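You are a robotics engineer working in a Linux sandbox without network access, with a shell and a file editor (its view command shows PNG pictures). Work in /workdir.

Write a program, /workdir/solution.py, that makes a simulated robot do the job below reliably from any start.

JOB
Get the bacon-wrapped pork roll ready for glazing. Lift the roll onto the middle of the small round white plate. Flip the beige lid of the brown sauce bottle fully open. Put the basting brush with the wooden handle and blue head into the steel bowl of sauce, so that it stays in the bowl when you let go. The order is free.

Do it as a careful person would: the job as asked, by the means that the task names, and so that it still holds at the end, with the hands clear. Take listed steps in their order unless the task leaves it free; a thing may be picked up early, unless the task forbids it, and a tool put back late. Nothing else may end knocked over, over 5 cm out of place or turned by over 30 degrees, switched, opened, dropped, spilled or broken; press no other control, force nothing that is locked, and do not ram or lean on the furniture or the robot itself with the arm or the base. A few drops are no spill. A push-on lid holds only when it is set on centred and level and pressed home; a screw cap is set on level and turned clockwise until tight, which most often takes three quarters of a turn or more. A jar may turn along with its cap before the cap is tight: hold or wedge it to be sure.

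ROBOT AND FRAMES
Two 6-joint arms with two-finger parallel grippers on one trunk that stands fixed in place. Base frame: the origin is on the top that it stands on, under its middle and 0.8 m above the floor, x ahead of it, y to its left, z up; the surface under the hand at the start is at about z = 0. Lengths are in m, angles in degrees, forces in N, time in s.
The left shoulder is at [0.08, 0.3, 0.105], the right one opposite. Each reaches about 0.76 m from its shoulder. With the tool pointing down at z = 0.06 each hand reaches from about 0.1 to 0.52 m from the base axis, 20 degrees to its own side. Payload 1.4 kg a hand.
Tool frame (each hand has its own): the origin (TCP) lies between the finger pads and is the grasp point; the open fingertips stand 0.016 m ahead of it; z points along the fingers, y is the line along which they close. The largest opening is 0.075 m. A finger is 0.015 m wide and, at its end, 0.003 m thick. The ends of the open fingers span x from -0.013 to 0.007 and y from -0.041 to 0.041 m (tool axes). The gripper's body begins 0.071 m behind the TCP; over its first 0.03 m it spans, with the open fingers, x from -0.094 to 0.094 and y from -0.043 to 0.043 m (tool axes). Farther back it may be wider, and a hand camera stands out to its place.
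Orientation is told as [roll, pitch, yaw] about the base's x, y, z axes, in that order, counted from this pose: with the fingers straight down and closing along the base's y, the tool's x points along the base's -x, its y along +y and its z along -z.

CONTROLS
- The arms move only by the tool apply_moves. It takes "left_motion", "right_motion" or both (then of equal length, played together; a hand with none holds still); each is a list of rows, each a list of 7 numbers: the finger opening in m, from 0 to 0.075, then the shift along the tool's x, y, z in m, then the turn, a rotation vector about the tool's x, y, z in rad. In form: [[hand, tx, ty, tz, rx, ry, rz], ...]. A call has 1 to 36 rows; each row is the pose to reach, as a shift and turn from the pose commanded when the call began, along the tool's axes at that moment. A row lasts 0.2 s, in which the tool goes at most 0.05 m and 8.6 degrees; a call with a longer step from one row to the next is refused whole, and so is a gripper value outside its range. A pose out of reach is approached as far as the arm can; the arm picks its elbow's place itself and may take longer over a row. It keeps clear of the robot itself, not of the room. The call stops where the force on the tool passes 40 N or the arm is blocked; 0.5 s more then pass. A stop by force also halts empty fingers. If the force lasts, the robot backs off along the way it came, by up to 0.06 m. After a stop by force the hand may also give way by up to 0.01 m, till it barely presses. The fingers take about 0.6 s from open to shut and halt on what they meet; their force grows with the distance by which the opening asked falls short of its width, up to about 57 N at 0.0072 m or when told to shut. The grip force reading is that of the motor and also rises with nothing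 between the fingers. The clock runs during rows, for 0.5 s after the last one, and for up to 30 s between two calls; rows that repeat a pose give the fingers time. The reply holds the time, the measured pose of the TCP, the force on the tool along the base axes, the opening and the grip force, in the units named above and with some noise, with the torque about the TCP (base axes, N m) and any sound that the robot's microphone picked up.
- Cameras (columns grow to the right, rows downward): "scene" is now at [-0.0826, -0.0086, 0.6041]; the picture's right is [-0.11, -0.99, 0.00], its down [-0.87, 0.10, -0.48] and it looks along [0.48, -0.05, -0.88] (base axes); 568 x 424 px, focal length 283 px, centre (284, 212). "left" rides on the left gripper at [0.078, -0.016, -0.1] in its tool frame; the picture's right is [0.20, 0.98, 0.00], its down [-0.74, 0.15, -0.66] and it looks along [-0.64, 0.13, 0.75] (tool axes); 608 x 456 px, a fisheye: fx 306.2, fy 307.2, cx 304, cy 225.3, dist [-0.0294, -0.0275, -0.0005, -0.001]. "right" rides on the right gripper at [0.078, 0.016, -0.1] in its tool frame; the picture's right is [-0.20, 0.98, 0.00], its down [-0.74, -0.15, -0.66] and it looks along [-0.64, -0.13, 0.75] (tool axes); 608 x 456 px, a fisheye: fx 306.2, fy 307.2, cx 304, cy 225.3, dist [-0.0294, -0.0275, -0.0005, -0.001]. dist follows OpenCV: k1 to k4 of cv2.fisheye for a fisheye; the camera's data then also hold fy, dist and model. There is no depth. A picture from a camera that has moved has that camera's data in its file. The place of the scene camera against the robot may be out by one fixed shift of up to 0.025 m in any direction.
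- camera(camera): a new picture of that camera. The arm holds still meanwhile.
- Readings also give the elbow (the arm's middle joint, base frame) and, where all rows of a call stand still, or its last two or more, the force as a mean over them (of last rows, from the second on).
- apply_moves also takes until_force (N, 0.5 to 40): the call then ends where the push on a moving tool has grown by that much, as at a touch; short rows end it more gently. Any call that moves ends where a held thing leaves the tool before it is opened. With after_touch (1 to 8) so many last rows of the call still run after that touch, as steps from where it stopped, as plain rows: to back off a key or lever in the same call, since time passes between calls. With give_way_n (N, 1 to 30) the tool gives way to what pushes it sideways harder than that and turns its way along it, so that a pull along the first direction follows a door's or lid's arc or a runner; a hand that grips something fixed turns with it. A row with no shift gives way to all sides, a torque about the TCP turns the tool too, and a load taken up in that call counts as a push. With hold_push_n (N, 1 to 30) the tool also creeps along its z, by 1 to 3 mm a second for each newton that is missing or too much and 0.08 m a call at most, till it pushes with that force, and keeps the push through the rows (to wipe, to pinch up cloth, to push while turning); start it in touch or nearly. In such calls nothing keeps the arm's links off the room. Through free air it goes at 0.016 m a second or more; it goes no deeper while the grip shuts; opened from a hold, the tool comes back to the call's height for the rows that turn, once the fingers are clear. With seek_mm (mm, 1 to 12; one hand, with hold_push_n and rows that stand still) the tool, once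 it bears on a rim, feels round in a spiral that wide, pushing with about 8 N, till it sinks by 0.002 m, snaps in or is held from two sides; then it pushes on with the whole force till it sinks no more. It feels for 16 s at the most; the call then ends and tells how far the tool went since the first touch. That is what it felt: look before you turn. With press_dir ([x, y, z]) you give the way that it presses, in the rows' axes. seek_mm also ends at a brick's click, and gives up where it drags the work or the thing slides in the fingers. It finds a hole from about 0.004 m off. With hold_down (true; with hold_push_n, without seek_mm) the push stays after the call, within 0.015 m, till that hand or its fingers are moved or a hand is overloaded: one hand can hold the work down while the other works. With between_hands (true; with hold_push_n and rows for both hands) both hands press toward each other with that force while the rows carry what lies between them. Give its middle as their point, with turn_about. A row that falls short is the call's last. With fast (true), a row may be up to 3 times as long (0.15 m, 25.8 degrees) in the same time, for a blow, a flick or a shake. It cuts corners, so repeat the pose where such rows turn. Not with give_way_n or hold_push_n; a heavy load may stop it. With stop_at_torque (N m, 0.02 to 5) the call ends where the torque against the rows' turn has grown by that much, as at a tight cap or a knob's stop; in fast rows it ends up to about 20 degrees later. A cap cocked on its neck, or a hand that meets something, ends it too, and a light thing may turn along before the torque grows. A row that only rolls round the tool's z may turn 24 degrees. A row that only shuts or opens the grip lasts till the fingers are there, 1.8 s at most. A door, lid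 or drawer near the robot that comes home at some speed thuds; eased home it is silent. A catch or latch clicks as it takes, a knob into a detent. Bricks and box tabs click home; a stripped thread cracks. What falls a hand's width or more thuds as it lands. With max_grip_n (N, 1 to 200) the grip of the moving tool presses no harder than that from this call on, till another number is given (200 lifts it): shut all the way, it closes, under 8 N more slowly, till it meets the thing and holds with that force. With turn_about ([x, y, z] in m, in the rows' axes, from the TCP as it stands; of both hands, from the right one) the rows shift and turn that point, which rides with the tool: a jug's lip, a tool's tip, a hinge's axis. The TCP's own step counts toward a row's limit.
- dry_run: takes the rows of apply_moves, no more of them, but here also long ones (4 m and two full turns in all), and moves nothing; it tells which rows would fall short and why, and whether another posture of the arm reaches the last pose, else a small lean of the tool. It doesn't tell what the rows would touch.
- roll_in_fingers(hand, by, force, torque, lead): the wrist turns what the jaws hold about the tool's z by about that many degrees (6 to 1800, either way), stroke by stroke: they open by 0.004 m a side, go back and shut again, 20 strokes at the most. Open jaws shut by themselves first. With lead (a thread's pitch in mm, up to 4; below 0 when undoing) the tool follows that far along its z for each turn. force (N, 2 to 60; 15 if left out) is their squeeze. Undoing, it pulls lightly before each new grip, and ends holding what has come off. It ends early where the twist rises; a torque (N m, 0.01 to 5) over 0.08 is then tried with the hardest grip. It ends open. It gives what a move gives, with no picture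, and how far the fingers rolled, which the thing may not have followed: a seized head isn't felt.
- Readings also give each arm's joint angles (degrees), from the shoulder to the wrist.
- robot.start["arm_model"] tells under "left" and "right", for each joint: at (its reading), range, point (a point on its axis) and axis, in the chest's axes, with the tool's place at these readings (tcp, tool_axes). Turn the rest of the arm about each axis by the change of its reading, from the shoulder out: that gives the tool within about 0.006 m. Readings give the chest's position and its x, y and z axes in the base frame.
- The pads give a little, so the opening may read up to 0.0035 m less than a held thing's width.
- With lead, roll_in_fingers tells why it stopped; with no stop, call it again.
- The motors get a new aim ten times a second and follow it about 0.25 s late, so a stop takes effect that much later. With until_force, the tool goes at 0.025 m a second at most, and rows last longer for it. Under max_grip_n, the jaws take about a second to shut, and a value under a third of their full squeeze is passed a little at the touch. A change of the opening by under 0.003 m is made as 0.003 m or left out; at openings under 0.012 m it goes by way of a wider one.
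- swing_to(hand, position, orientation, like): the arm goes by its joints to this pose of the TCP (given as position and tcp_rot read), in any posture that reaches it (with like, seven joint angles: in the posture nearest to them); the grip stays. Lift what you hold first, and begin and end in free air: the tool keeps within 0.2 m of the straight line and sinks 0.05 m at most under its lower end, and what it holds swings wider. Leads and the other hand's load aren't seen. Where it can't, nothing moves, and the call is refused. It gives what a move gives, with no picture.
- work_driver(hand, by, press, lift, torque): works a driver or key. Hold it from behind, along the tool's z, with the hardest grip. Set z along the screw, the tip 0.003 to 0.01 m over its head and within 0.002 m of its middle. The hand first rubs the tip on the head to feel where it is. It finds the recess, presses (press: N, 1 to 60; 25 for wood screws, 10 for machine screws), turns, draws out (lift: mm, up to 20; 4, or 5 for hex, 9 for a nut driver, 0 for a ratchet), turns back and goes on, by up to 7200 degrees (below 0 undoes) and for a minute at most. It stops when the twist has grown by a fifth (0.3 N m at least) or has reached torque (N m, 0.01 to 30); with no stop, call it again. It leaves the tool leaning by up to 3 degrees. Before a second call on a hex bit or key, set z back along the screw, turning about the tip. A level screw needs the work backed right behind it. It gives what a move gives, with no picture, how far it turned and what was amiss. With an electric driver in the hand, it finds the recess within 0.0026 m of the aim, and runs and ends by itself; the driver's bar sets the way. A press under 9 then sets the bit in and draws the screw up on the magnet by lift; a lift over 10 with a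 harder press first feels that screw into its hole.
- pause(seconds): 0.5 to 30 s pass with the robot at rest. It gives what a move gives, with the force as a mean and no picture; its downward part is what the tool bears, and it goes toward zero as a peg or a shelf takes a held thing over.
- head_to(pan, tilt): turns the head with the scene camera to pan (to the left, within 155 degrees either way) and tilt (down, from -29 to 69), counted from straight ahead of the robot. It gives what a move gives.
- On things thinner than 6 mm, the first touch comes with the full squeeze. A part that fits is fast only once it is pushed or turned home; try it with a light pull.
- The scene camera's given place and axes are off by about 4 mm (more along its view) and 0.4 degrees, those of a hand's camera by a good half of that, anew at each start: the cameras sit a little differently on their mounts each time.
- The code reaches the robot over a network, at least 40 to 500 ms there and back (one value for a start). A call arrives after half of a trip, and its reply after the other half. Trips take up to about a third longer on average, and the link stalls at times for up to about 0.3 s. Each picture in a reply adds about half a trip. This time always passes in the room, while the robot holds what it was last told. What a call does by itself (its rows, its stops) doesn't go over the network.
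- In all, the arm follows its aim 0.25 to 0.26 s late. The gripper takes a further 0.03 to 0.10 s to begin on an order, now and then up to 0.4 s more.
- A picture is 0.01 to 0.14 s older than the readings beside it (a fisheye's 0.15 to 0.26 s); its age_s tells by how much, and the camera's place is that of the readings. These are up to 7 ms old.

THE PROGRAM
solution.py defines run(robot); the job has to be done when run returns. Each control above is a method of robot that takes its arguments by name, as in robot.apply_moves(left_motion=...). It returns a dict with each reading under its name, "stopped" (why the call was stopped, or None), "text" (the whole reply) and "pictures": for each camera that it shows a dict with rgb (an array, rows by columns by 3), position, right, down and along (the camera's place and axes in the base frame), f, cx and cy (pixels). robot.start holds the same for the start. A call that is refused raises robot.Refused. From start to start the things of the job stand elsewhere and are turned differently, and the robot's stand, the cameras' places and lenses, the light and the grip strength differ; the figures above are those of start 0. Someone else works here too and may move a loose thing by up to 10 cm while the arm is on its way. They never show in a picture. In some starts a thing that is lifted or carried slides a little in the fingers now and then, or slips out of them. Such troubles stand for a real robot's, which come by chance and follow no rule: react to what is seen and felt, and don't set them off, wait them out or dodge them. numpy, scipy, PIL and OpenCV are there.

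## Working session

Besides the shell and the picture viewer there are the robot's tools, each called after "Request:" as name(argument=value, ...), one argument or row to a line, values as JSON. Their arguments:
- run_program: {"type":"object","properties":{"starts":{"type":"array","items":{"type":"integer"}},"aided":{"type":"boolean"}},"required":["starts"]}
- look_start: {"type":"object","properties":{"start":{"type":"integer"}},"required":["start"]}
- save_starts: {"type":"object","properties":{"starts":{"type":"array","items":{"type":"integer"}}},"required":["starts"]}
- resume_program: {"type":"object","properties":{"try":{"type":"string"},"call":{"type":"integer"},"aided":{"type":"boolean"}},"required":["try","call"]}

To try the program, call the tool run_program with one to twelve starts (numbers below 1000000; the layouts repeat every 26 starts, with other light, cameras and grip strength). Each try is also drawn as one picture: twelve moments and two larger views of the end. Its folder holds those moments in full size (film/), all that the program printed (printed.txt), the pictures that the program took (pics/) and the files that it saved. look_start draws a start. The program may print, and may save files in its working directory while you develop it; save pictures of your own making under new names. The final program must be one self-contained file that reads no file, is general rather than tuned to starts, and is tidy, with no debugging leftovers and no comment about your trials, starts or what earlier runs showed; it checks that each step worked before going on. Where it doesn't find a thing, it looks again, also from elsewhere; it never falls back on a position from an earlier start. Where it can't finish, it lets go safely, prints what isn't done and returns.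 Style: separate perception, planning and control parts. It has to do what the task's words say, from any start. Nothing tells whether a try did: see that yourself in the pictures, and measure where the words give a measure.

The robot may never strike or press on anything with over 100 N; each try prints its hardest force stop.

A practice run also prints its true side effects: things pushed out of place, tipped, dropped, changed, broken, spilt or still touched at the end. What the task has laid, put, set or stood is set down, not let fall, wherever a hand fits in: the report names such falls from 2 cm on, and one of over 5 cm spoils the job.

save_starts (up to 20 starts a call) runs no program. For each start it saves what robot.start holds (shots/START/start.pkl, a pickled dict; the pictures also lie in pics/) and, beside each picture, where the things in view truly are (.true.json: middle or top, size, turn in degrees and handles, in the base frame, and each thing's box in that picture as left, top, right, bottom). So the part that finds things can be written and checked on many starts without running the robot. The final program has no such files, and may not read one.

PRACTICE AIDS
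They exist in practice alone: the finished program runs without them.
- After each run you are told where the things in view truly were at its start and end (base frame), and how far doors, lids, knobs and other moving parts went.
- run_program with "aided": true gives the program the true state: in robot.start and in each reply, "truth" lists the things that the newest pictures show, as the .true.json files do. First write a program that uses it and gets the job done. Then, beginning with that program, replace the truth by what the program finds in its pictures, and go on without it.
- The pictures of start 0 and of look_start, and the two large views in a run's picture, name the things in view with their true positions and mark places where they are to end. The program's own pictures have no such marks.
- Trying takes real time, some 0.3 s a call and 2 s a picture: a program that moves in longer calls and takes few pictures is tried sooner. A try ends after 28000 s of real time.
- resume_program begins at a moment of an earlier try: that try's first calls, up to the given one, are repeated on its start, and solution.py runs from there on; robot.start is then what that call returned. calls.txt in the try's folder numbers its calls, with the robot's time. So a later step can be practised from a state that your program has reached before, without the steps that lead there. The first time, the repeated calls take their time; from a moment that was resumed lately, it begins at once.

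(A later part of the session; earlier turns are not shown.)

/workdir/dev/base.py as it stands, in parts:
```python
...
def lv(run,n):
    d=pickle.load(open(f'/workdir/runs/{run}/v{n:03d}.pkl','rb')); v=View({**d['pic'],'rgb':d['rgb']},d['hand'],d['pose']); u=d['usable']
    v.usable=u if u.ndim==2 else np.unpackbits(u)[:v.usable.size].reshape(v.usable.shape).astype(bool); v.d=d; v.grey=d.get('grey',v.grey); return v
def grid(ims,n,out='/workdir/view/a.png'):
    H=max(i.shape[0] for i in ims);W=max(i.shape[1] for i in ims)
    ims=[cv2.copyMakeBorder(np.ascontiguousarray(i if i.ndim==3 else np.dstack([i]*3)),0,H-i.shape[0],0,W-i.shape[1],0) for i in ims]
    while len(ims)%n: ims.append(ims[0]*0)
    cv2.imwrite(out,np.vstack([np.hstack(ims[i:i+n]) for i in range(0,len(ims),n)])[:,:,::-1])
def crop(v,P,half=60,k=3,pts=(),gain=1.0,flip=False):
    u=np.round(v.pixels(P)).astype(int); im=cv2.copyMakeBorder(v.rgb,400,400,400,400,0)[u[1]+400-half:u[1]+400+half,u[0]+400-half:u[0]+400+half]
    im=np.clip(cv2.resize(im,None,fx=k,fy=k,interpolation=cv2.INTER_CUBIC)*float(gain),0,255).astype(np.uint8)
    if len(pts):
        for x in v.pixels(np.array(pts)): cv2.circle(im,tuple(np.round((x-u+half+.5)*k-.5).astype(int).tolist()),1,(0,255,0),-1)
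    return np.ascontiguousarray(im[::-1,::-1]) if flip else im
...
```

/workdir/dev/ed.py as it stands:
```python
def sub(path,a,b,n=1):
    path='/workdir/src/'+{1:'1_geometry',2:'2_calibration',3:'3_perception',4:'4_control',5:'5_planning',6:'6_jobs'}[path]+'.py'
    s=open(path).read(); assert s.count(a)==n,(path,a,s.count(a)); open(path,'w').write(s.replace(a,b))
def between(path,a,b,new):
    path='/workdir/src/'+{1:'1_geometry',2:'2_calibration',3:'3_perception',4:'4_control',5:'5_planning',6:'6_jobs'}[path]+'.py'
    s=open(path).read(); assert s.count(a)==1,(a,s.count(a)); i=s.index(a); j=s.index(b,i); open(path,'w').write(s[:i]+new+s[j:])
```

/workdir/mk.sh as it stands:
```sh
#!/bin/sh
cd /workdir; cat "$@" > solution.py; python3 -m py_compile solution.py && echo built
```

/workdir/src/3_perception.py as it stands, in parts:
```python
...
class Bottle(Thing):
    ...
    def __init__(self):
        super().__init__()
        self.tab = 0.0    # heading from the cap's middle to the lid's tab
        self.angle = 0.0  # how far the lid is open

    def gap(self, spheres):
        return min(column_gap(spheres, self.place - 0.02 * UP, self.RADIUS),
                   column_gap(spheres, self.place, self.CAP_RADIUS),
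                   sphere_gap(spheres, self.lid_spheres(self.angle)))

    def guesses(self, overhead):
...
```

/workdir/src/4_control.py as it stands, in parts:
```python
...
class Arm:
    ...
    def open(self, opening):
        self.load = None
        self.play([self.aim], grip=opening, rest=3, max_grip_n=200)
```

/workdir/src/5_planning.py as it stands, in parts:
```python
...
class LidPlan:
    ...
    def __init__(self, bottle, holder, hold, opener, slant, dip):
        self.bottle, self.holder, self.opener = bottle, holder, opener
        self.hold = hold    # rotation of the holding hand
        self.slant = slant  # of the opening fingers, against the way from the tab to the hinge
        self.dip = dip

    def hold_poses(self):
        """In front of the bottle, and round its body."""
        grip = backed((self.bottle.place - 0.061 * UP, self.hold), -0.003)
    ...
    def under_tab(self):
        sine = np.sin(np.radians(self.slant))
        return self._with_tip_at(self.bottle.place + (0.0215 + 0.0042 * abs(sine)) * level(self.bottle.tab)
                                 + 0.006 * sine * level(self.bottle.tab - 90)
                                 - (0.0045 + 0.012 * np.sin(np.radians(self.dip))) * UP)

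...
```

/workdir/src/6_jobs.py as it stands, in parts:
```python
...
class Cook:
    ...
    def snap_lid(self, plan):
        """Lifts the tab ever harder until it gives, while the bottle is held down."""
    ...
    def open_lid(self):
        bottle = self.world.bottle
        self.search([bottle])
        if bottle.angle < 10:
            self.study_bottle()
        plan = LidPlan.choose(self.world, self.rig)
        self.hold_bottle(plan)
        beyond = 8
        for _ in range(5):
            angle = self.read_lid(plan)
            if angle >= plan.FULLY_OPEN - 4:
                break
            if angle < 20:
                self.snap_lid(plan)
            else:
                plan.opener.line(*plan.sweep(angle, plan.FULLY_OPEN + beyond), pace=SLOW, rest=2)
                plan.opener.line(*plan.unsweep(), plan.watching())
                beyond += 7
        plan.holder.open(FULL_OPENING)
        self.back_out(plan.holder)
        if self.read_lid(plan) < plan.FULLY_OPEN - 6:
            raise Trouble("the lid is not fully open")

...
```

```bash
cd /workdir && sed -n '/hold_bottle left/,$p' runs/018_start7/log.txt | cut -c1-150 | head -36; cat > dev/t11.py <<'E'
exec(open('/workdir/dev/base.py').read())
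ims=[crop(lv('018_start7',48),np.array([.44,-.25,.05]),60,3),crop(lv('018_start9',46),np.array([.44,-.15,.05]),60,3),crop(lv('018_start12',35),np.array([.44,-.15,.05]),60,3)]
for n in (42,43,45):
    v=lv('018_start7',n); ims.append(crop(v,np.array([.24,0,.19]),90,2,gain=1.4,flip=True))
grid(ims,3)
E
python3 dev/t11.py
```

```text
   hold_bottle left -90 -0.09 70 14
   detect bottle v41 right [ 0.2322 -0.008   0.1864] 0.91 T [0.236, 0.001, 0.191]   -0.0
   observe bottle True [ 0.2337 -0.0058  0.185 ]
   find_lid True 2.0
#99 l t174 cpu0.2 press<snap_lid n3 aim [0.238 0.005 0.119] err [ 3.8 -4.1 11.9] F [0.4, 0.0, 6.3] w 0.0589 
#100 r t175 cpu0.0 snap_lid<open_lid n5 aim [ 0.188 -0.045  0.181] err [-2.8  1.2 -0.7] F [0.4, -1.1, 2.5] w 0.0004 
   detect bottle v42 right [ 0.2306 -0.0056  0.1876] 0.91 T [0.236, 0.001, 0.191]   -0.0
   observe bottle True [ 0.2312 -0.0108  0.1879]
#102 r t177 cpu0.2 snap_lid<open_lid n1 aim [ 0.185 -0.05   0.184] err [-2.4  1.8  1.1] F [0.7, 0.5, -1.7] w 0.0004 
#103 r t178 cpu0.0 settle<snap_lid n1 aim [ 0.188 -0.052  0.183] err [-1.4  2.   1.2] F [-1.0, 0.7, 1.3] w 0.0004 
#104 r t180 cpu0.0 snap_lid<open_lid n8 aim [ 0.201 -0.02   0.183] err [-1.1  0.3 -1.8] F [-2.2, -0.7, -1.8] w 0.0004 
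#105 r t182 cpu0.0 press<snap_lid n4 aim [ 0.206 -0.02   0.198] err [-1.4  0.8 -3.8] F [-2.2, -0.2, -1.3] w 0.0004 
#106 r t184 cpu0.0 press<snap_lid n3 aim [ 0.207 -0.019  0.21 ] err [-0.8  1.  -1.7] F [-0.1, 0.3, 0.6] w 0.0004 
#107 l t185 cpu0.0 snap_lid<open_lid n3 aim [0.241 0.002 0.132] err [ 0.8 -1.3 -0. ] F [0.8, -1.9, 0.1] w 0.0589 
#108 r t187 cpu0.0 snap_lid<open_lid n6 aim [ 0.174 -0.076  0.24 ] err [-0.   2.3  0.8] F [0.7, -0.2, 0.5] w 0.0004 
   detect bottle v43 right [ 0.232  -0.0074  0.186 ] 0.9 T [0.237, 0.001, 0.191]   -0.0
   observe bottle True [ 0.2308 -0.0111  0.1879]
   find_lid True 0.0
#110 l t189 cpu0.2 press<snap_lid n3 aim [0.238 0.005 0.119] err [ 3.4 -4.4 12.1] F [1.7, -1.0, 1.4] w 0.0589 
#111 r t191 cpu0.0 snap_lid<open_lid n5 aim [ 0.185 -0.05   0.184] err [-1.4 -0.4 -0.1] F [-0.6, 0.1, 1.0] w 0.0004 
   detect bottle v44 right [ 0.2324 -0.0078  0.1858] 0.88 T [0.237, 0.001, 0.191]   -0.0
   observe bottle True [ 0.2323 -0.0069  0.1857]
#113 r t193 cpu0.2 snap_lid<open_lid n1 aim [ 0.186 -0.046  0.182] err [-1.1 -0.6 -1. ] F [-1.8, -0.6, 2.0] w 0.0004 
#114 r t194 cpu0.0 settle<snap_lid n1 aim [ 0.188 -0.045  0.183] err [-1.6 -0.1 -2.4] F [-0.7, -0.6, -1.6] w 0.0004 
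#115 r t195 cpu0.0 settle<snap_lid n1 aim [ 0.188 -0.046  0.185] err [-1.3  0.5 -0.8] F [-1.6, -1.0, -2.1] w 0.0004 
#116 r t197 cpu0.0 snap_lid<open_lid n8 aim [ 0.202 -0.014  0.185] err [-1.2  0.5 -3.1] F [-1.5, -1.4, -1.4] w 0.0004 
#117 r t199 cpu0.0 press<snap_lid n4 aim [ 0.206 -0.014  0.2  ] err [-3.1  0.7 -7.3] F [-2.6, -1.0, -4.4] w 0.0004 
#118 r t200 cpu0.0 press<snap_lid n3 aim [ 0.208 -0.014  0.211] err [ -5.3   0.8 -17.9] F [-0.4, -0.8, -2.8] w 0.0 
#119 r t202 cpu0.0 press<snap_lid n2 aim [ 0.208 -0.013  0.219] err [ -4.7  -0.3 -24.2] F [-0.2, -1.2, -1.2] w 0.0 
#120 r t203 cpu0.0 press<snap_lid n2 aim [ 0.209 -0.013  0.225] err [-2.7  1.7 -4.9] F [0.4, -0.4, -1.4] w 0.0004 
#121 l t204 cpu0.0 snap_lid<open_lid n3 aim [0.241 0.002 0.132] err [ 0.  -0.3 -0. ] F [1.2, -1.4, -1.5] w 0.0589 
#122 r t206 cpu0.0 snap_lid<open_lid n6 aim [ 0.176 -0.072  0.238] err [0.2 1.8 0.9] F [2.3, 0.1, -1.9] w 0.0004 
   detect bottle v45 right [ 0.2312 -0.0056  0.1857] 0.91 T [0.243, 0.002, 0.203]   36.4
   observe bottle True [ 0.2319 -0.0047  0.1855]
   find_lid True 36.0
#125 r t217 cpu0.2 open_lid<attempt n41 aim [ 0.28  -0.019  0.203] err [-2.4  4.4  7. ] F [-2.7, -0.2, 2.9] w 0.0004 
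```

View /workdir/view/a.png

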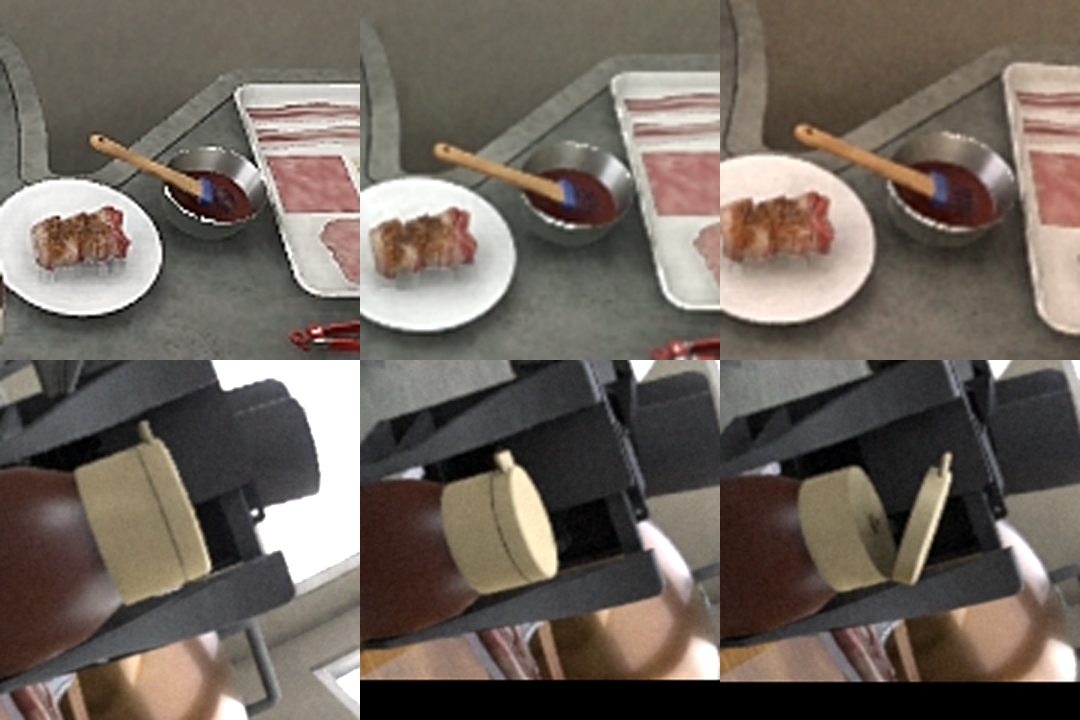

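```bash
cd /workdir && python3 - <<'E'
exec(open('/workdir/dev/ed.py').read())
sub(3,'''        self.angle = 0.0  # how far the lid is open

''','''        self.angle = 0.0  # how far the lid is open

    def adopt(self, state, views=()):
        """It shifts a little while it is worked on, so earlier views are not kept."""
        super().adopt(state)

''')
sub(5,'''        self.dip = dip

''','''        self.dip = dip
        self.reach = 0.008  # of the fingertips past the middle of the tab

''')
sub(5,"+ 0.006 * sine * level","+ self.reach * sine * level")
sub(6,'''                self.snap_lid(plan)
''','''                self.snap_lid(plan)
                plan.reach += 0.002
''')
E
./mk.sh src/[1-6]_*.py dev/log.py
```

```text
built
```

Request:
run_program(
  starts=[13,14,15,16,17,18,19,20,21,22,23,24],
  aided=true,
)

```text
start 13: the program ran to its end; ended at 207 s after 121 calls; force stops 0; side effects: none; picture: runs/019_start13/film.png
truly, at the start (base frame, m): bacon-wrapped pork roll middle [0.438, 0.184, 0.043]; side plate top [0.38, -0.12, 0.006], turned -90.0 degrees; sauce flip lid middle [0.239, 0.0, 0.191], turned to -0.0 degrees (shut 0.0, open 150.0); pastry brush middle [0.251, -0.271, 0.022], turned -92.0 degrees; steel sauce bowl middle [0.44, -0.285, 0.026], turned -90.0 degrees; slab of sliced bacon middle [0.354, 0.374, 0.026]; bacon wrapper middle [0.346, 0.398, 0.018], its own corners [[0.187, 0.44, 0.023], [0.229, 0.268, 0.0], [0.525, 0.365, 0.02], [0.382, 0.496, 0.07]], 99% lying open; barbecue rub shaker middle [0.542, 0.348, 0.086], turned -90.0 degrees; clear zip bag middle [0.466, 0.187, 0.02], its own corners [[0.355, 0.335, 0.02], [0.329, 0.063, 0.02], [0.578, 0.039, 0.02], [0.604, 0.311, 0.02]],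 100% lying open; ham slice middle [0.487, -0.437, 0.003], its own corners [[0.437, -0.387, 0.003], [0.437, -0.487, 0.003], [0.537, -0.487, 0.003], [0.537, -0.387, 0.003]], 100% lying open; side plate middle [0.38, -0.12, 0.01], turned -90.0 degrees; pounded pork cutlet middle [0.376, -0.486, 0.007]; bamboo cutting board middle [0.59, 0.187, 0.01], turned -92.0 degrees; white prep tray middle [0.485, -0.49, 0.008], turned -90.0 degrees; tongs middle [0.268, -0.486, 0.015], turned -90.0 degrees; bacon rasher middle [0.57, -0.49, 0.003], its own corners [[0.551, -0.383, 0.003], [0.552, -0.593, 0.003], [0.581, -0.597, 0.003], [0.584, -0.387, 0.003]], 100% lying open
truly, at the end (base frame, m): bacon-wrapped pork roll middle [0.377, -0.122, 0.029]; side plate top [0.38, -0.12, 0.006], turned -90.0 degrees; sauce flip lid middle [0.281, 0.0, 0.195], turned to 150.0 degrees (shut 0.0, open 150.0); pastry brush middle [0.451, -0.233, 0.057], turned -102.0 degrees; steel sauce bowl middle [0.44, -0.285, 0.026], turned -90.0 degrees; slab of sliced bacon middle [0.354, 0.374, 0.026]; bacon wrapper middle [0.346, 0.398, 0.018], its own corners [[0.187, 0.44, 0.023], [0.229, 0.268, 0.0], [0.525, 0.365, 0.02], [0.382, 0.496, 0.07]], 99% lying open; shaker flap middle [0.539, 0.342, 0.167], turned to 62.0 degrees (shut 0.0, open 130.0); black sifter cap middle [0.542, 0.348, 0.145], turned -90.0 degrees; tongs middle [0.268, -0.486, 0.015], turned -90.0 degrees; barbecue rub shaker middle [0.542, 0.348, 0.086], turned -90.0 degrees; clear zip bag middle [0.467, 0.188, 0.02], its own corners [[0.351, 0.333, 0.02], [0.333, 0.06, 0.02], [0.582, 0.043, 0.02], [0.601, 0.316, 0.02]], 100% lying open; pounded pork cutlet middle [0.376, -0.486, 0.007]; barbecue sauce bottle middle [0.24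, 0.0, 0.093], turned -89.0 degrees; side plate middle [0.38, -0.12, 0.01], turned -90.0 degrees; ham slice middle [0.487, -0.437, 0.003], its own corners [[0.437, -0.387, 0.003], [0.437, -0.487, 0.003], [0.537, -0.487, 0.003], [0.537, -0.387, 0.003]], 100% lying open
truly, parts that move: sauce flip lid turns from 0 (shut) to 150 (open) degrees: -0 at the start, -0 to 150 on the way, 150 at the end; shaker flap turns from 0 (shut) to 130 (open) degrees: 62 at the start, 62 to 62 on the way, 62 at the end
All three steps are done.

start 14: the program ran to its end; ended at 217 s after 123 calls; force stops 0; side effects: none; picture: runs/019_start14/film.png
truly, at the start (base frame, m): bacon-wrapped pork roll middle [0.438, 0.234, 0.043]; side plate top [0.38, -0.07, 0.006], turned -90.0 degrees; sauce flip lid middle [0.239, 0.05, 0.191], turned to -0.0 degrees (shut 0.0, open 150.0); pastry brush middle [0.251, -0.221, 0.022], turned -92.0 degrees; steel sauce bowl middle [0.44, -0.235, 0.026], turned -90.0 degrees; clear zip bag middle [0.466, 0.237, 0.02], its own corners [[0.355, 0.385, 0.02], [0.329, 0.113, 0.02], [0.578, 0.089, 0.02], [0.604, 0.361, 0.02]], 100% lying open; slab of sliced bacon middle [0.354, 0.424, 0.026]; shaker flap middle [0.539, 0.392, 0.167], turned to 62.0 degrees (shut 0.0, open 130.0); barbecue rub shaker middle [0.542, 0.398, 0.086], turned -90.0 degrees; black sifter cap middle [0.542, 0.398, 0.145], turned -90.0 degrees; ham slice middle [0.487, -0.387, 0.003], its own corners [[0.437, -0.337, 0.003], [0.437, -0.437, 0.003], [0.537, -0.437, 0.003], [0.537, -0.337, 0.003]], 100% lying open; bacon wrapper middle [0.346, 0.448, 0.018], its own corners [[0.187, 0.49, 0.023], [0.229, 0.318, 0.0], [0.525, 0.415, 0.02],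 [0.382, 0.546, 0.07]], 99% lying open; pounded pork cutlet middle [0.376, -0.436, 0.007]; white prep tray middle [0.485, -0.44, 0.008], turned -90.0 degrees; tongs middle [0.268, -0.436, 0.015], turned -90.0 degrees; bamboo cutting board middle [0.59, 0.237, 0.01], turned -92.0 degrees
truly, at the end (base frame, m): bacon-wrapped pork roll middle [0.382, -0.071, 0.029]; side plate top [0.38, -0.07, 0.006], turned -90.0 degrees; sauce flip lid middle [0.281, 0.049, 0.195], turned to 150.0 degrees (shut 0.0, open 150.0); pastry brush middle [0.441, -0.183, 0.056], turned -91.0 degrees; steel sauce bowl middle [0.44, -0.235, 0.026], turned -90.0 degrees; slab of sliced bacon middle [0.354, 0.424, 0.026]; tongs middle [0.268, -0.436, 0.015], turned -90.0 degrees; bacon wrapper middle [0.346, 0.448, 0.018], its own corners [[0.187, 0.49, 0.023], [0.229, 0.318, 0.0], [0.525, 0.415, 0.02], [0.382, 0.546, 0.07]], 99% lying open; shaker flap middle [0.539, 0.392, 0.167], turned to 62.0 degrees (shut 0.0, open 130.0); black sifter cap middle [0.542, 0.398, 0.145], turned -90.0 degrees; pounded pork cutlet middle [0.376, -0.436, 0.007]; clear zip bag middle [0.466, 0.237, 0.02], its own corners [[0.355, 0.385, 0.02], [0.328, 0.113, 0.02], [0.577, 0.088, 0.02], [0.603, 0.361, 0.02]], 100% lying open; barbecue sauce bottle middle [0.239, 0.05, 0.093], turned -91.0 degrees; barbecue rub shaker middle [0.542, 0.398, 0.086], turned -90.0 degrees; ham slice middle [0.487, -0.387, 0.003], its own corners [[0.437, -0.337, 0.003], [0.437, -0.437, 0.003], [0.537, -0.437, 0.003], [0.537, -0.337, 0.003]], 100% lying open; white prep tray middle [0.485, -0.44, 0.008], turned -90.0 degrees
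truly, parts that move: sauce flip lid turns from 0 (shut) to 150 (open) degrees: -0 at the start, -0 to 150 on the way, 150 at the end; shaker flap turns from 0 (shut) to 130 (open) degrees: 62 at the start, 62 to 62 on the way, 62 at the end
All three steps are done.

start 15: the program ran to its end; ended at 238 s after 123 calls; force stops 0; side effects: none; picture: runs/019_start15/film.png
truly, at the start (base frame, m): bacon-wrapped pork roll middle [0.438, 0.284, 0.043]; side plate top [0.38, -0.02, 0.006], turned -90.0 degrees; sauce flip lid middle [0.239, 0.1, 0.191], turned to -0.0 degrees (shut 0.0, open 150.0); pastry brush middle [0.251, -0.171, 0.022], turned -92.0 degrees; steel sauce bowl middle [0.44, -0.185, 0.026], turned -90.0 degrees; clear zip bag middle [0.466, 0.287, 0.02], its own corners [[0.355, 0.435, 0.02], [0.329, 0.163, 0.02], [0.578, 0.139, 0.02], [0.604, 0.411, 0.02]], 100% lying open; pounded pork cutlet middle [0.376, -0.386, 0.007]; ham slice middle [0.487, -0.337, 0.003], its own corners [[0.437, -0.287, 0.003], [0.437, -0.387, 0.003], [0.537, -0.387, 0.003], [0.537, -0.287, 0.003]], 100% lying open; white prep tray middle [0.485, -0.39, 0.008], turned -90.0 degrees; tongs middle [0.268, -0.386, 0.015], turned -90.0 degrees; slab of sliced bacon middle [0.354, 0.474, 0.026]; shaker flap middle [0.539, 0.442, 0.167], turned to 62.0 degrees (shut 0.0, open 130.0); barbecue rub shaker middle [0.542, 0.448, 0.086], turned -90.0 degrees; black sifter cap middle [0.542, 0.448, 0.145], turned -90.0 degrees; Swiss cheese slice middle [0.487, -0.445, 0.003], its own corners [[0.442, -0.4, 0.003], [0.442, -0.49, 0.003], [0.532, -0.49, 0.003], [0.532, -0.4, 0.003]], 100% lying open; bamboo cutting board middle [0.59, 0.287, 0.01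], turned -92.0 degrees
truly, at the end (base frame, m): bacon-wrapped pork roll middle [0.381, -0.026, 0.029]; side plate top [0.38, -0.02, 0.006], turned -90.0 degrees; sauce flip lid middle [0.282, 0.1, 0.195], turned to 150.0 degrees (shut 0.0, open 150.0); pastry brush middle [0.442, -0.131, 0.057], turned -92.0 degrees; steel sauce bowl middle [0.44, -0.185, 0.026], turned -90.0 degrees; tongs middle [0.268, -0.386, 0.015], turned -90.0 degrees; barbecue sauce bottle middle [0.24, 0.1, 0.093], turned -90.0 degrees; slab of sliced bacon middle [0.354, 0.474, 0.026]; pounded pork cutlet middle [0.376, -0.386, 0.007]; shaker flap middle [0.539, 0.442, 0.167], turned to 62.0 degrees (shut 0.0, open 130.0); clear zip bag middle [0.465, 0.287, 0.02], its own corners [[0.355, 0.436, 0.02], [0.327, 0.163, 0.02], [0.576, 0.138, 0.02], [0.604, 0.41, 0.02]], 100% lying open; bacon wrapper middle [0.346, 0.498, 0.018], its own corners [[0.187, 0.54, 0.023], [0.229, 0.368, 0.0], [0.525, 0.465, 0.02], [0.382, 0.596, 0.07]], 99% lying open; black sifter cap middle [0.542, 0.448, 0.145], turned -90.0 degrees; barbecue rub shaker middle [0.542, 0.448, 0.086], turned -90.0 degrees; ham slice middle [0.487, -0.337, 0.003], its own corners [[0.437, -0.287, 0.003], [0.437, -0.387, 0.003], [0.537, -0.387, 0.003], [0.537, -0.287, 0.003]], 100% lying open; white prep tray middle [0.485, -0.39, 0.008], turned -90.0 degrees
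truly, parts that move: sauce flip lid turns from 0 (shut) to 150 (open) degrees: -0 at the start, -0 to 150 on the way, 150 at the end; shaker flap turns from 0 (shut) to 130 (open) degrees: 62 at the start, 62 to 62 on the way, 62 at the end
All three steps are done.

start 16: the program ran to its end; ended at 230 s after 128 calls; force stops 0; side effects: none; picture: runs/019_start16/film.png
truly, at the start (base frame, m): bacon-wrapped pork roll middle [0.438, 0.184, 0.043]; side plate top [0.38, -0.12, 0.006], turned -90.0 degrees; sauce flip lid middle [0.239, 0.0, 0.191], turned to -0.0 degrees (shut 0.0, open 150.0); pastry brush middle [0.251, -0.271, 0.022], turned -92.0 degrees; steel sauce bowl middle [0.44, -0.285, 0.026], turned -90.0 degrees; slab of sliced bacon middle [0.354, 0.374, 0.026]; black sifter cap middle [0.542, 0.348, 0.145], turned -90.0 degrees; barbecue rub shaker middle [0.542, 0.348, 0.086], turned -90.0 degrees; bacon wrapper middle [0.346, 0.398, 0.018], its own corners [[0.187, 0.44, 0.023], [0.229, 0.268, 0.0], [0.525, 0.365, 0.02], [0.382, 0.496, 0.07]], 99% lying open; clear zip bag middle [0.466, 0.187, 0.02], its own corners [[0.355, 0.335, 0.02], [0.329, 0.063, 0.02], [0.578, 0.039, 0.02], [0.604, 0.311, 0.02]], 100% lying open; ham slice middle [0.487, -0.437, 0.003], its own corners [[0.437, -0.387, 0.003], [0.437, -0.487, 0.003], [0.537, -0.487, 0.003], [0.537, -0.387, 0.003]], 100% lying open; side plate middle [0.38, -0.12, 0.01], turned -90.0 degrees; pounded pork cutlet middle [0.376, -0.486, 0.007]; white prep tray middle [0.485, -0.49, 0.008], turned -90.0 degrees; tongs middle [0.268, -0.486, 0.015], turned -90.0 degrees; bamboo cutting board middle [0.59, 0.187, 0.01], turned -92.0 degrees
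truly, at the end (base frame, m): bacon-wrapped pork roll middle [0.376, -0.121, 0.029]; side plate top [0.38, -0.12, 0.006], turned -90.0 degrees; sauce flip lid middle [0.281, 0.002, 0.195], turned to 150.0 degrees (shut 0.0, open 150.0); pastry brush middle [0.449, -0.232, 0.057], turned -100.0 degrees; steel sauce bowl middle [0.44, -0.285, 0.026], turned -90.0 degrees; slab of sliced bacon middle [0.354, 0.374, 0.026]; bacon wrapper middle [0.346, 0.398, 0.018], its own corners [[0.187, 0.44, 0.023], [0.229, 0.268, 0.0], [0.525, 0.365, 0.02], [0.382, 0.496, 0.07]], 99% lying open; shaker flap middle [0.539, 0.342, 0.167], turned to 62.0 degrees (shut 0.0, open 130.0); tongs middle [0.268, -0.486, 0.015], turned -90.0 degrees; black sifter cap middle [0.542, 0.348, 0.145], turned -90.0 degrees; pounded pork cutlet middle [0.376, -0.486, 0.007]; barbecue rub shaker middle [0.542, 0.348, 0.086], turned -90.0 degrees; clear zip bag middle [0.466, 0.187, 0.02], its own corners [[0.355, 0.335, 0.02], [0.329, 0.063, 0.02], [0.578, 0.039, 0.02], [0.604, 0.311, 0.02]], 100% lying open; side plate middle [0.38, -0.12, 0.01], turned -90.0 degrees; barbecue sauce bottle middle [0.239, 0.001, 0.093], turned -89.0 degrees; ham slice middle [0.487, -0.437, 0.003], its own corners [[0.437, -0.387, 0.003], [0.437, -0.487, 0.003], [0.537, -0.487, 0.003], [0.537, -0.387, 0.003]], 100% lying open
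truly, parts that move: sauce flip lid turns from 0 (shut) to 150 (open) degrees: -0 at the start, -0 to 150 on the way, 150 at the end; shaker flap turns from 0 (shut) to 130 (open) degrees: 62 at the start, 62 to 62 on the way, 62 at the end
Brush into the bowl: the brush has moved.
All three steps are done.

start 17: the program ran to its end; ended at 237 s after 131 calls; force stops 0; side effects: pastry brush was let fall 4 cm into its place; picture: runs/019_start17/film.png
truly, at the start (base frame, m): bacon-wrapped pork roll middle [0.438, 0.234, 0.043]; side plate top [0.38, -0.07, 0.006], turned -90.0 degrees; sauce flip lid middle [0.239, 0.05, 0.191], turned to -0.0 degrees (shut 0.0, open 150.0); pastry brush middle [0.251, -0.221, 0.022], turned -92.0 degrees; steel sauce bowl middle [0.44, -0.235, 0.026], turned -90.0 degrees; clear zip bag middle [0.466, 0.237, 0.02], its own corners [[0.355, 0.385, 0.02], [0.329, 0.113, 0.02], [0.578, 0.089, 0.02], [0.604, 0.361, 0.02]], 100% lying open; slab of sliced bacon middle [0.354, 0.424, 0.026]; shaker flap middle [0.539, 0.392, 0.167], turned to 62.0 degrees (shut 0.0, open 130.0); black sifter cap middle [0.542, 0.398, 0.145], turned -90.0 degrees; ham slice middle [0.487, -0.387, 0.003], its own corners [[0.437, -0.337, 0.003], [0.437, -0.437, 0.003], [0.537, -0.437, 0.003], [0.537, -0.337, 0.003]], 100% lying open; barbecue rub shaker middle [0.542, 0.398, 0.086], turned -90.0 degrees; pounded pork cutlet middle [0.376, -0.436, 0.007]; bacon wrapper middle [0.346, 0.448, 0.018], its own corners [[0.187, 0.49, 0.023], [0.229, 0.318, 0.0], [0.525, 0.415, 0.02], [0.382, 0.546, 0.07]], 99% lying open; white prep tray middle [0.485, -0.44, 0.008], turned -90.0 degrees; tongs middle [0.268, -0.436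, 0.015], turned -90.0 degrees; bamboo cutting board middle [0.59, 0.237, 0.01], turned -92.0 degrees
truly, at the end (base frame, m): bacon-wrapped pork roll middle [0.382, -0.07, 0.029]; side plate top [0.38, -0.07, 0.006], turned -90.0 degrees; sauce flip lid middle [0.282, 0.049, 0.195], turned to 150.0 degrees (shut 0.0, open 150.0); pastry brush middle [0.286, -0.159, 0.019], turned -89.0 degrees; steel sauce bowl middle [0.44, -0.235, 0.026], turned -90.0 degrees; tongs middle [0.268, -0.436, 0.015], turned -90.0 degrees; slab of sliced bacon middle [0.354, 0.424, 0.026]; bacon wrapper middle [0.346, 0.448, 0.018], its own corners [[0.187, 0.49, 0.023], [0.229, 0.318, 0.0], [0.525, 0.415, 0.02], [0.382, 0.546, 0.07]], 99% lying open; shaker flap middle [0.539, 0.392, 0.167], turned to 62.0 degrees (shut 0.0, open 130.0); black sifter cap middle [0.542, 0.398, 0.145], turned -90.0 degrees; pounded pork cutlet middle [0.376, -0.436, 0.007]; barbecue sauce bottle middle [0.241, 0.05, 0.093], turned -91.0 degrees; clear zip bag middle [0.466, 0.237, 0.02], its own corners [[0.355, 0.386, 0.02], [0.329, 0.113, 0.02], [0.577, 0.088, 0.02], [0.604, 0.361, 0.02]], 100% lying open; barbecue rub shaker middle [0.542, 0.398, 0.086], turned -90.0 degrees; ham slice middle [0.487, -0.387, 0.003], its own corners [[0.437, -0.337, 0.003], [0.437, -0.437, 0.003], [0.537, -0.437, 0.003], [0.537, -0.337, 0.003]], 100% lying open; white prep tray middle [0.485, -0.44, 0.008], turned -90.0 degrees
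truly, parts that move: sauce flip lid turns from 0 (shut) to 150 (open) degrees: -0 at the start, -0 to 150 on the way, 150 at the end; shaker flap turns from 0 (shut) to 130 (open) degrees: 62 at the start, 62 to 62 on the way, 62 at the end
Brush into the bowl: the brush has moved.
Brush into the bowl: the right arm was stopped: stopped in row 7 (right hand): the held thing left the tool; the commanded pose is now the measured one.
Brush into the bowl: no hand can take the brush to the bowl.
Brush into the bowl: no hand can take the brush to the bowl.
Brush into the bowl: no hand can take the brush to the bowl.
Brush into the bowl: no hand can take the brush to the bowl.
Brush into the bowl: no hand can take the brush to the bowl.
Brush into the bowl: no hand can take the brush to the bowl.
Brush into the bowl: no hand can take the brush to the bowl.
Brush into the bowl: no hand can take the brush to the bowl.
Brush into the bowl: no hand can take the brush to the bowl.
Brush into the bowl: no hand can take the brush to the bowl.
Brush into the bowl: no hand can take the brush to the bowl.
Brush into the bowl: no hand can take the brush to the bowl.
Not done: Brush into the bowl.

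start 18: the program ran to its end; ended at 254 s after 133 calls; force stops 0; side effects: none; picture: runs/019_start18/film.png
truly, at the start (base frame, m): bacon-wrapped pork roll middle [0.438, 0.284, 0.043]; side plate top [0.38, -0.02, 0.006], turned -90.0 degrees; sauce flip lid middle [0.239, 0.1, 0.191], turned to -0.0 degrees (shut 0.0, open 150.0); pastry brush middle [0.251, -0.171, 0.022], turned -92.0 degrees; steel sauce bowl middle [0.44, -0.185, 0.026], turned -90.0 degrees; clear zip bag middle [0.466, 0.287, 0.02], its own corners [[0.355, 0.435, 0.02], [0.329, 0.163, 0.02], [0.578, 0.139, 0.02], [0.604, 0.411, 0.02]], 100% lying open; pounded pork cutlet middle [0.376, -0.386, 0.007]; ham slice middle [0.487, -0.337, 0.003], its own corners [[0.437, -0.287, 0.003], [0.437, -0.387, 0.003], [0.537, -0.387, 0.003], [0.537, -0.287, 0.003]], 100% lying open; white prep tray middle [0.485, -0.39, 0.008], turned -90.0 degrees; tongs middle [0.268, -0.386, 0.015], turned -90.0 degrees; slab of sliced bacon middle [0.354, 0.474, 0.026]; shaker flap middle [0.539, 0.442, 0.167], turned to 62.0 degrees (shut 0.0, open 130.0); black sifter cap middle [0.542, 0.448, 0.145], turned -90.0 degrees; barbecue rub shaker middle [0.542, 0.448, 0.086], turned -90.0 degrees; Swiss cheese slice middle [0.487, -0.445, 0.003], its own corners [[0.442, -0.4, 0.003], [0.442, -0.49, 0.003], [0.532, -0.49, 0.003], [0.532, -0.4, 0.003]], 100% lying open; bamboo cutting board middle [0.59, 0.287, 0.01], turned -92.0 degrees
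truly, at the end (base frame, m): bacon-wrapped pork roll middle [0.381, -0.023, 0.029]; side plate top [0.38, -0.02, 0.006], turned -90.0 degrees; sauce flip lid middle [0.283, 0.1, 0.195], turned to 150.0 degrees (shut 0.0, open 150.0); pastry brush middle [0.441, -0.132, 0.056], turned -92.0 degrees; steel sauce bowl middle [0.44, -0.185, 0.026], turned -90.0 degrees; tongs middle [0.265, -0.386, 0.015], turned -89.0 degrees; barbecue sauce bottle middle [0.241, 0.1, 0.093], turned -90.0 degrees; slab of sliced bacon middle [0.354, 0.474, 0.026]; pounded pork cutlet middle [0.376, -0.386, 0.007]; shaker flap middle [0.539, 0.442, 0.167], turned to 62.0 degrees (shut 0.0, open 130.0); bacon wrapper middle [0.346, 0.498, 0.018], its own corners [[0.187, 0.54, 0.023], [0.229, 0.368, 0.0], [0.525, 0.465, 0.02], [0.382, 0.596, 0.07]], 99% lying open; clear zip bag middle [0.466, 0.287, 0.02], its own corners [[0.355, 0.435, 0.02], [0.329, 0.162, 0.02], [0.577, 0.138, 0.02], [0.603, 0.411, 0.02]], 100% lying open; black sifter cap middle [0.542, 0.448, 0.145], turned -90.0 degrees; barbecue rub shaker middle [0.542, 0.448, 0.086], turned -90.0 degrees; ham slice middle [0.487, -0.337, 0.003], its own corners [[0.437, -0.287, 0.003], [0.437, -0.387, 0.003], [0.537, -0.387, 0.003], [0.537, -0.287, 0.003]], 100% lying open; white prep tray middle [0.485, -0.39, 0.008], turned -90.0 degrees
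truly, parts that move: sauce flip lid turns from 0 (shut) to 150 (open) degrees: -0 at the start, -0 to 150 on the way, 150 at the end; shaker flap turns from 0 (shut) to 130 (open) degrees: 62 at the start, 62 to 62 on the way, 62 at the end
Brush into the bowl: the brush is no longer where it was.
All three steps are done.

start 19: the program ran to its end; ended at 212 s after 120 calls; force stops 0; side effects: none; picture: runs/019_start19/film.png
truly, at the start (base frame, m): bacon-wrapped pork roll middle [0.438, 0.184, 0.043]; side plate top [0.38, -0.12, 0.006], turned -90.0 degrees; sauce flip lid middle [0.239, 0.0, 0.191], turned to -0.0 degrees (shut 0.0, open 150.0); pastry brush middle [0.251, -0.271, 0.022], turned -92.0 degrees; steel sauce bowl middle [0.44, -0.285, 0.026], turned -90.0 degrees; slab of sliced bacon middle [0.354, 0.374, 0.026]; bacon wrapper middle [0.346, 0.398, 0.018], its own corners [[0.187, 0.44, 0.023], [0.229, 0.268, 0.0], [0.525, 0.365, 0.02], [0.382, 0.496, 0.07]], 99% lying open; barbecue rub shaker middle [0.542, 0.348, 0.086], turned -90.0 degrees; clear zip bag middle [0.466, 0.187, 0.02], its own corners [[0.355, 0.335, 0.02], [0.329, 0.063, 0.02], [0.578, 0.039, 0.02], [0.604, 0.311, 0.02]], 100% lying open; ham slice middle [0.487, -0.437, 0.003], its own corners [[0.437, -0.387, 0.003], [0.437, -0.487, 0.003], [0.537, -0.487, 0.003], [0.537, -0.387, 0.003]], 100% lying open; side plate middle [0.38, -0.12, 0.01], turned -90.0 degrees; pounded pork cutlet middle [0.376, -0.486, 0.007]; bamboo cutting board middle [0.59, 0.187, 0.01], turned -92.0 degrees; white prep tray middle [0.485, -0.49, 0.008], turned -90.0 degrees; tongs middle [0.268, -0.486, 0.015], turned -90.0 degrees; bacon rasher middle [0.57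, -0.49, 0.003], its own corners [[0.551, -0.383, 0.003], [0.552, -0.593, 0.003], [0.581, -0.597, 0.003], [0.584, -0.387, 0.003]], 100% lying open
truly, at the end (base frame, m): bacon-wrapped pork roll middle [0.378, -0.123, 0.029]; side plate top [0.38, -0.12, 0.006], turned -90.0 degrees; sauce flip lid middle [0.284, 0.001, 0.195], turned to 150.0 degrees (shut 0.0, open 150.0); pastry brush middle [0.451, -0.231, 0.058], turned -100.0 degrees; steel sauce bowl middle [0.44, -0.285, 0.026], turned -90.0 degrees; slab of sliced bacon middle [0.354, 0.374, 0.026]; bacon wrapper middle [0.346, 0.398, 0.018], its own corners [[0.187, 0.44, 0.023], [0.229, 0.268, 0.0], [0.525, 0.365, 0.02], [0.382, 0.496, 0.07]], 99% lying open; shaker flap middle [0.539, 0.342, 0.167], turned to 62.0 degrees (shut 0.0, open 130.0); tongs middle [0.268, -0.486, 0.015], turned -90.0 degrees; black sifter cap middle [0.542, 0.348, 0.145], turned -90.0 degrees; pounded pork cutlet middle [0.376, -0.486, 0.007]; barbecue rub shaker middle [0.542, 0.348, 0.086], turned -90.0 degrees; clear zip bag middle [0.466, 0.187, 0.02], its own corners [[0.355, 0.336, 0.02], [0.327, 0.063, 0.02], [0.576, 0.038, 0.02], [0.604, 0.31, 0.02]], 100% lying open; side plate middle [0.38, -0.12, 0.01], turned -90.0 degrees; barbecue sauce bottle middle [0.243, 0.001, 0.093], turned -90.0 degrees; ham slice middle [0.487, -0.437, 0.003], its own corners [[0.437, -0.387, 0.003], [0.437, -0.487, 0.003], [0.537, -0.487, 0.003], [0.537, -0.387, 0.003]], 100% lying open
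truly, parts that move: sauce flip lid turns from 0 (shut) to 150 (open) degrees: -0 at the start, -0 to 150 on the way, 150 at the end; shaker flap turns from 0 (shut) to 130 (open) degrees: 62 at the start, 62 to 62 on the way, 62 at the end
All three steps are done.

start 20: the program ran to its end; ended at 274 s after 137 calls; force stops 0; side effects: none; picture: runs/019_start20/film.png
truly, at the start (base frame, m): bacon-wrapped pork roll middle [0.438, 0.234, 0.043]; side plate top [0.38, -0.07, 0.006], turned -90.0 degrees; sauce flip lid middle [0.239, 0.05, 0.191], turned to -0.0 degrees (shut 0.0, open 150.0); pastry brush middle [0.251, -0.221, 0.022], turned -92.0 degrees; steel sauce bowl middle [0.44, -0.235, 0.026], turned -90.0 degrees; clear zip bag middle [0.466, 0.237, 0.02], its own corners [[0.355, 0.385, 0.02], [0.329, 0.113, 0.02], [0.578, 0.089, 0.02], [0.604, 0.361, 0.02]], 100% lying open; slab of sliced bacon middle [0.354, 0.424, 0.026]; black sifter cap middle [0.542, 0.398, 0.145], turned -90.0 degrees; ham slice middle [0.487, -0.387, 0.003], its own corners [[0.437, -0.337, 0.003], [0.437, -0.437, 0.003], [0.537, -0.437, 0.003], [0.537, -0.337, 0.003]], 100% lying open; barbecue rub shaker middle [0.542, 0.398, 0.086], turned -90.0 degrees; pounded pork cutlet middle [0.376, -0.436, 0.007]; bacon wrapper middle [0.346, 0.448, 0.018], its own corners [[0.187, 0.49, 0.023], [0.229, 0.318, 0.0], [0.525, 0.415, 0.02], [0.382, 0.546, 0.07]], 99% lying open; white prep tray middle [0.485, -0.44, 0.008], turned -90.0 degrees; tongs middle [0.268, -0.436, 0.015], turned -90.0 degrees; bamboo cutting board middle [0.59, 0.237, 0.01], turned -92.0 degrees; Swiss cheese slice middle [0.487, -0.495, 0.003], its own corners [[0.442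, -0.45, 0.003], [0.442, -0.54, 0.003], [0.532, -0.54, 0.003], [0.532, -0.45, 0.003]], 100% lying open
truly, at the end (base frame, m): bacon-wrapped pork roll middle [0.378, -0.073, 0.029]; side plate top [0.38, -0.07, 0.006], turned -90.0 degrees; sauce flip lid middle [0.282, 0.049, 0.195], turned to 150.0 degrees (shut 0.0, open 150.0); pastry brush middle [0.448, -0.181, 0.057], turned -101.0 degrees; steel sauce bowl middle [0.44, -0.235, 0.026], turned -90.0 degrees; tongs middle [0.268, -0.436, 0.015], turned -90.0 degrees; slab of sliced bacon middle [0.354, 0.424, 0.026]; bacon wrapper middle [0.346, 0.448, 0.018], its own corners [[0.187, 0.49, 0.023], [0.229, 0.318, 0.0], [0.525, 0.415, 0.02], [0.382, 0.546, 0.07]], 99% lying open; shaker flap middle [0.539, 0.392, 0.167], turned to 62.0 degrees (shut 0.0, open 130.0); pounded pork cutlet middle [0.376, -0.436, 0.007]; black sifter cap middle [0.542, 0.398, 0.145], turned -90.0 degrees; barbecue sauce bottle middle [0.24, 0.05, 0.093], turned -91.0 degrees; clear zip bag middle [0.466, 0.237, 0.02], its own corners [[0.355, 0.385, 0.02], [0.329, 0.113, 0.02], [0.578, 0.089, 0.02], [0.604, 0.361, 0.02]], 100% lying open; barbecue rub shaker middle [0.542, 0.398, 0.086], turned -90.0 degrees; ham slice middle [0.487, -0.387, 0.003], its own corners [[0.437, -0.337, 0.003], [0.437, -0.437, 0.003], [0.537, -0.437, 0.003], [0.537, -0.337, 0.003]], 100% lying open; white prep tray middle [0.485, -0.44, 0.008], turned -90.0 degrees
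truly, parts that move: sauce flip lid turns from 0 (shut) to 150 (open) degrees: -0 at the start, -0 to 150 on the way, 150 at the end; shaker flap turns from 0 (shut) to 130 (open) degrees: 62 at the start, 62 to 62 on the way, 62 at the end
Brush into the bowl: the right arm was stopped: stopped in row 10 (right hand): the held thing left the tool; the commanded pose is now the measured one.
All three steps are done.

start 21: the program ran to its end; ended at 218 s after 124 calls; force stops 0; side effects: none; picture: runs/019_start21/film.png
truly, at the start (base frame, m): bacon-wrapped pork roll middle [0.438, 0.284, 0.043]; side plate top [0.38, -0.02, 0.006], turned -90.0 degrees; sauce flip lid middle [0.239, 0.1, 0.191], turned to -0.0 degrees (shut 0.0, open 150.0); pastry brush middle [0.251, -0.171, 0.022], turned -92.0 degrees; steel sauce bowl middle [0.44, -0.185, 0.026], turned -90.0 degrees; clear zip bag middle [0.466, 0.287, 0.02], its own corners [[0.355, 0.435, 0.02], [0.329, 0.163, 0.02], [0.578, 0.139, 0.02], [0.604, 0.411, 0.02]], 100% lying open; pounded pork cutlet middle [0.376, -0.386, 0.007]; ham slice middle [0.487, -0.337, 0.003], its own corners [[0.437, -0.287, 0.003], [0.437, -0.387, 0.003], [0.537, -0.387, 0.003], [0.537, -0.287, 0.003]], 100% lying open; white prep tray middle [0.485, -0.39, 0.008], turned -90.0 degrees; tongs middle [0.268, -0.386, 0.015], turned -90.0 degrees; slab of sliced bacon middle [0.354, 0.474, 0.026]; shaker flap middle [0.539, 0.442, 0.167], turned to 62.0 degrees (shut 0.0, open 130.0); black sifter cap middle [0.542, 0.448, 0.145], turned -90.0 degrees; barbecue rub shaker middle [0.542, 0.448, 0.086], turned -90.0 degrees; Swiss cheese slice middle [0.487, -0.445, 0.003], its own corners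 [[0.442, -0.4, 0.003], [0.442, -0.49, 0.003], [0.532, -0.49, 0.003], [0.532, -0.4, 0.003]], 100% lying open; bamboo cutting board middle [0.59, 0.287, 0.01], turned -92.0 degrees
truly, at the end (base frame, m): bacon-wrapped pork roll middle [0.378, -0.022, 0.029]; side plate top [0.38, -0.02, 0.006], turned -90.0 degrees; sauce flip lid middle [0.282, 0.1, 0.195], turned to 150.0 degrees (shut 0.0, open 150.0); pastry brush middle [0.44, -0.13, 0.057], turned -90.0 degrees; steel sauce bowl middle [0.44, -0.185, 0.026], turned -90.0 degrees; tongs middle [0.268, -0.386, 0.015], turned -90.0 degrees; barbecue sauce bottle middle [0.24, 0.1, 0.093], turned -90.0 degrees; pounded pork cutlet middle [0.376, -0.386, 0.007]; slab of sliced bacon middle [0.354, 0.474, 0.026]; shaker flap middle [0.539, 0.442, 0.167], turned to 62.0 degrees (shut 0.0, open 130.0); bacon wrapper middle [0.346, 0.498, 0.018], its own corners [[0.187, 0.54, 0.023], [0.229, 0.368, 0.0], [0.525, 0.465, 0.02], [0.382, 0.596, 0.07]], 99% lying open; clear zip bag middle [0.466, 0.287, 0.02], its own corners [[0.355, 0.435, 0.02], [0.329, 0.163, 0.02], [0.578, 0.139, 0.02], [0.604, 0.411, 0.02]], 100% lying open; black sifter cap middle [0.542, 0.448, 0.145], turned -90.0 degrees; ham slice middle [0.487, -0.337, 0.003], its own corners [[0.437, -0.287, 0.003], [0.437, -0.387, 0.003], [0.537, -0.387, 0.003], [0.537, -0.287, 0.003]], 100% lying open; barbecue rub shaker middle [0.542, 0.448, 0.086], turned -90.0 degrees; white prep tray middle [0.485, -0.39, 0.008], turned -90.0 degrees
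truly, parts that move: sauce flip lid turns from 0 (shut) to 150 (open) degrees: -0 at the start, -0 to 150 on the way, 150 at the end; shaker flap turns from 0 (shut) to 130 (open) degrees: 62 at the start, 62 to 62 on the way, 62 at the end
All three steps are done.

start 22: the program ran to its end; ended at 307 s after 182 calls; force stops 0; side effects: none; picture: runs/019_start22/film.png
truly, at the start (base frame, m): bacon-wrapped pork roll middle [0.438, 0.184, 0.043]; side plate top [0.38, -0.12, 0.006], turned -90.0 degrees; sauce flip lid middle [0.239, 0.0, 0.191], turned to -0.0 degrees (shut 0.0, open 150.0); pastry brush middle [0.251, -0.271, 0.022], turned -92.0 degrees; steel sauce bowl middle [0.44, -0.285, 0.026], turned -90.0 degrees; slab of sliced bacon middle [0.354, 0.374, 0.026]; black sifter cap middle [0.542, 0.348, 0.145], turned -90.0 degrees; bacon wrapper middle [0.346, 0.398, 0.018], its own corners [[0.187, 0.44, 0.023], [0.229, 0.268, 0.0], [0.525, 0.365, 0.02], [0.382, 0.496, 0.07]], 99% lying open; barbecue rub shaker middle [0.542, 0.348, 0.086], turned -90.0 degrees; clear zip bag middle [0.466, 0.187, 0.02], its own corners [[0.355, 0.335, 0.02], [0.329, 0.063, 0.02], [0.578, 0.039, 0.02], [0.604, 0.311, 0.02]], 100% lying open; ham slice middle [0.487, -0.437, 0.003], its own corners [[0.437, -0.387, 0.003], [0.437, -0.487, 0.003], [0.537, -0.487, 0.003], [0.537, -0.387, 0.003]], 100% lying open; side plate middle [0.38, -0.12, 0.01], turned -90.0 degrees; pounded pork cutlet middle [0.376, -0.486, 0.007]; white prep tray middle [0.485, -0.49, 0.008], turned -90.0 degrees; tongs middle [0.268, -0.486, 0.015], turned -90.0 degrees; bamboo cutting board middle [0.59, 0.187, 0.01], turned -92.0 degrees
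truly, at the end (base frame, m): bacon-wrapped pork roll middle [0.378, -0.123, 0.029]; side plate top [0.38, -0.12, 0.006], turned -90.0 degrees; sauce flip lid middle [0.281, 0.001, 0.195], turned to 150.0 degrees (shut 0.0, open 150.0); pastry brush middle [0.449, -0.233, 0.057], turned -100.0 degrees; steel sauce bowl middle [0.44, -0.285, 0.026], turned -90.0 degrees; slab of sliced bacon middle [0.354, 0.374, 0.026]; bacon wrapper middle [0.346, 0.398, 0.018], its own corners [[0.187, 0.44, 0.023], [0.229, 0.268, 0.0], [0.525, 0.365, 0.02], [0.382, 0.496, 0.07]], 99% lying open; tongs middle [0.267, -0.486, 0.015], turned -90.0 degrees; shaker flap middle [0.539, 0.342, 0.167], turned to 62.0 degrees (shut 0.0, open 130.0); black sifter cap middle [0.542, 0.348, 0.145], turned -90.0 degrees; pounded pork cutlet middle [0.376, -0.486, 0.007]; barbecue rub shaker middle [0.542, 0.348, 0.086], turned -90.0 degrees; clear zip bag middle [0.463, 0.186, 0.02], its own corners [[0.354, 0.336, 0.02], [0.324, 0.064, 0.02], [0.572, 0.036, 0.02], [0.602, 0.309, 0.02]], 100% lying open; side plate middle [0.38, -0.12, 0.01], turned -90.0 degrees; barbecue sauce bottle middle [0.24, 0.001, 0.093], turned -89.0 degrees; ham slice middle [0.487, -0.437, 0.003], its own corners [[0.437, -0.387, 0.003], [0.437, -0.487, 0.003], [0.537, -0.487, 0.003], [0.537, -0.387, 0.003]], 100% lying open
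truly, parts that move: sauce flip lid turns from 0 (shut) to 150 (open) degrees: -0 at the start, -0 to 150 on the way, 150 at the end; shaker flap turns from 0 (shut) to 130 (open) degrees: 62 at the start, 62 to 62 on the way, 62 at the end
Brush into the bowl: the brush has moved.
Brush into the bowl: the right hand does not see the brush.
Brush into the bowl: the right hand does not see the brush.
Brush into the bowl: the right hand does not see the brush.
Brush into the bowl: the right hand does not see the brush.
Brush into the bowl: the right hand does not see the brush.
Brush into the bowl: the right hand does not see the brush.
All three steps are done.

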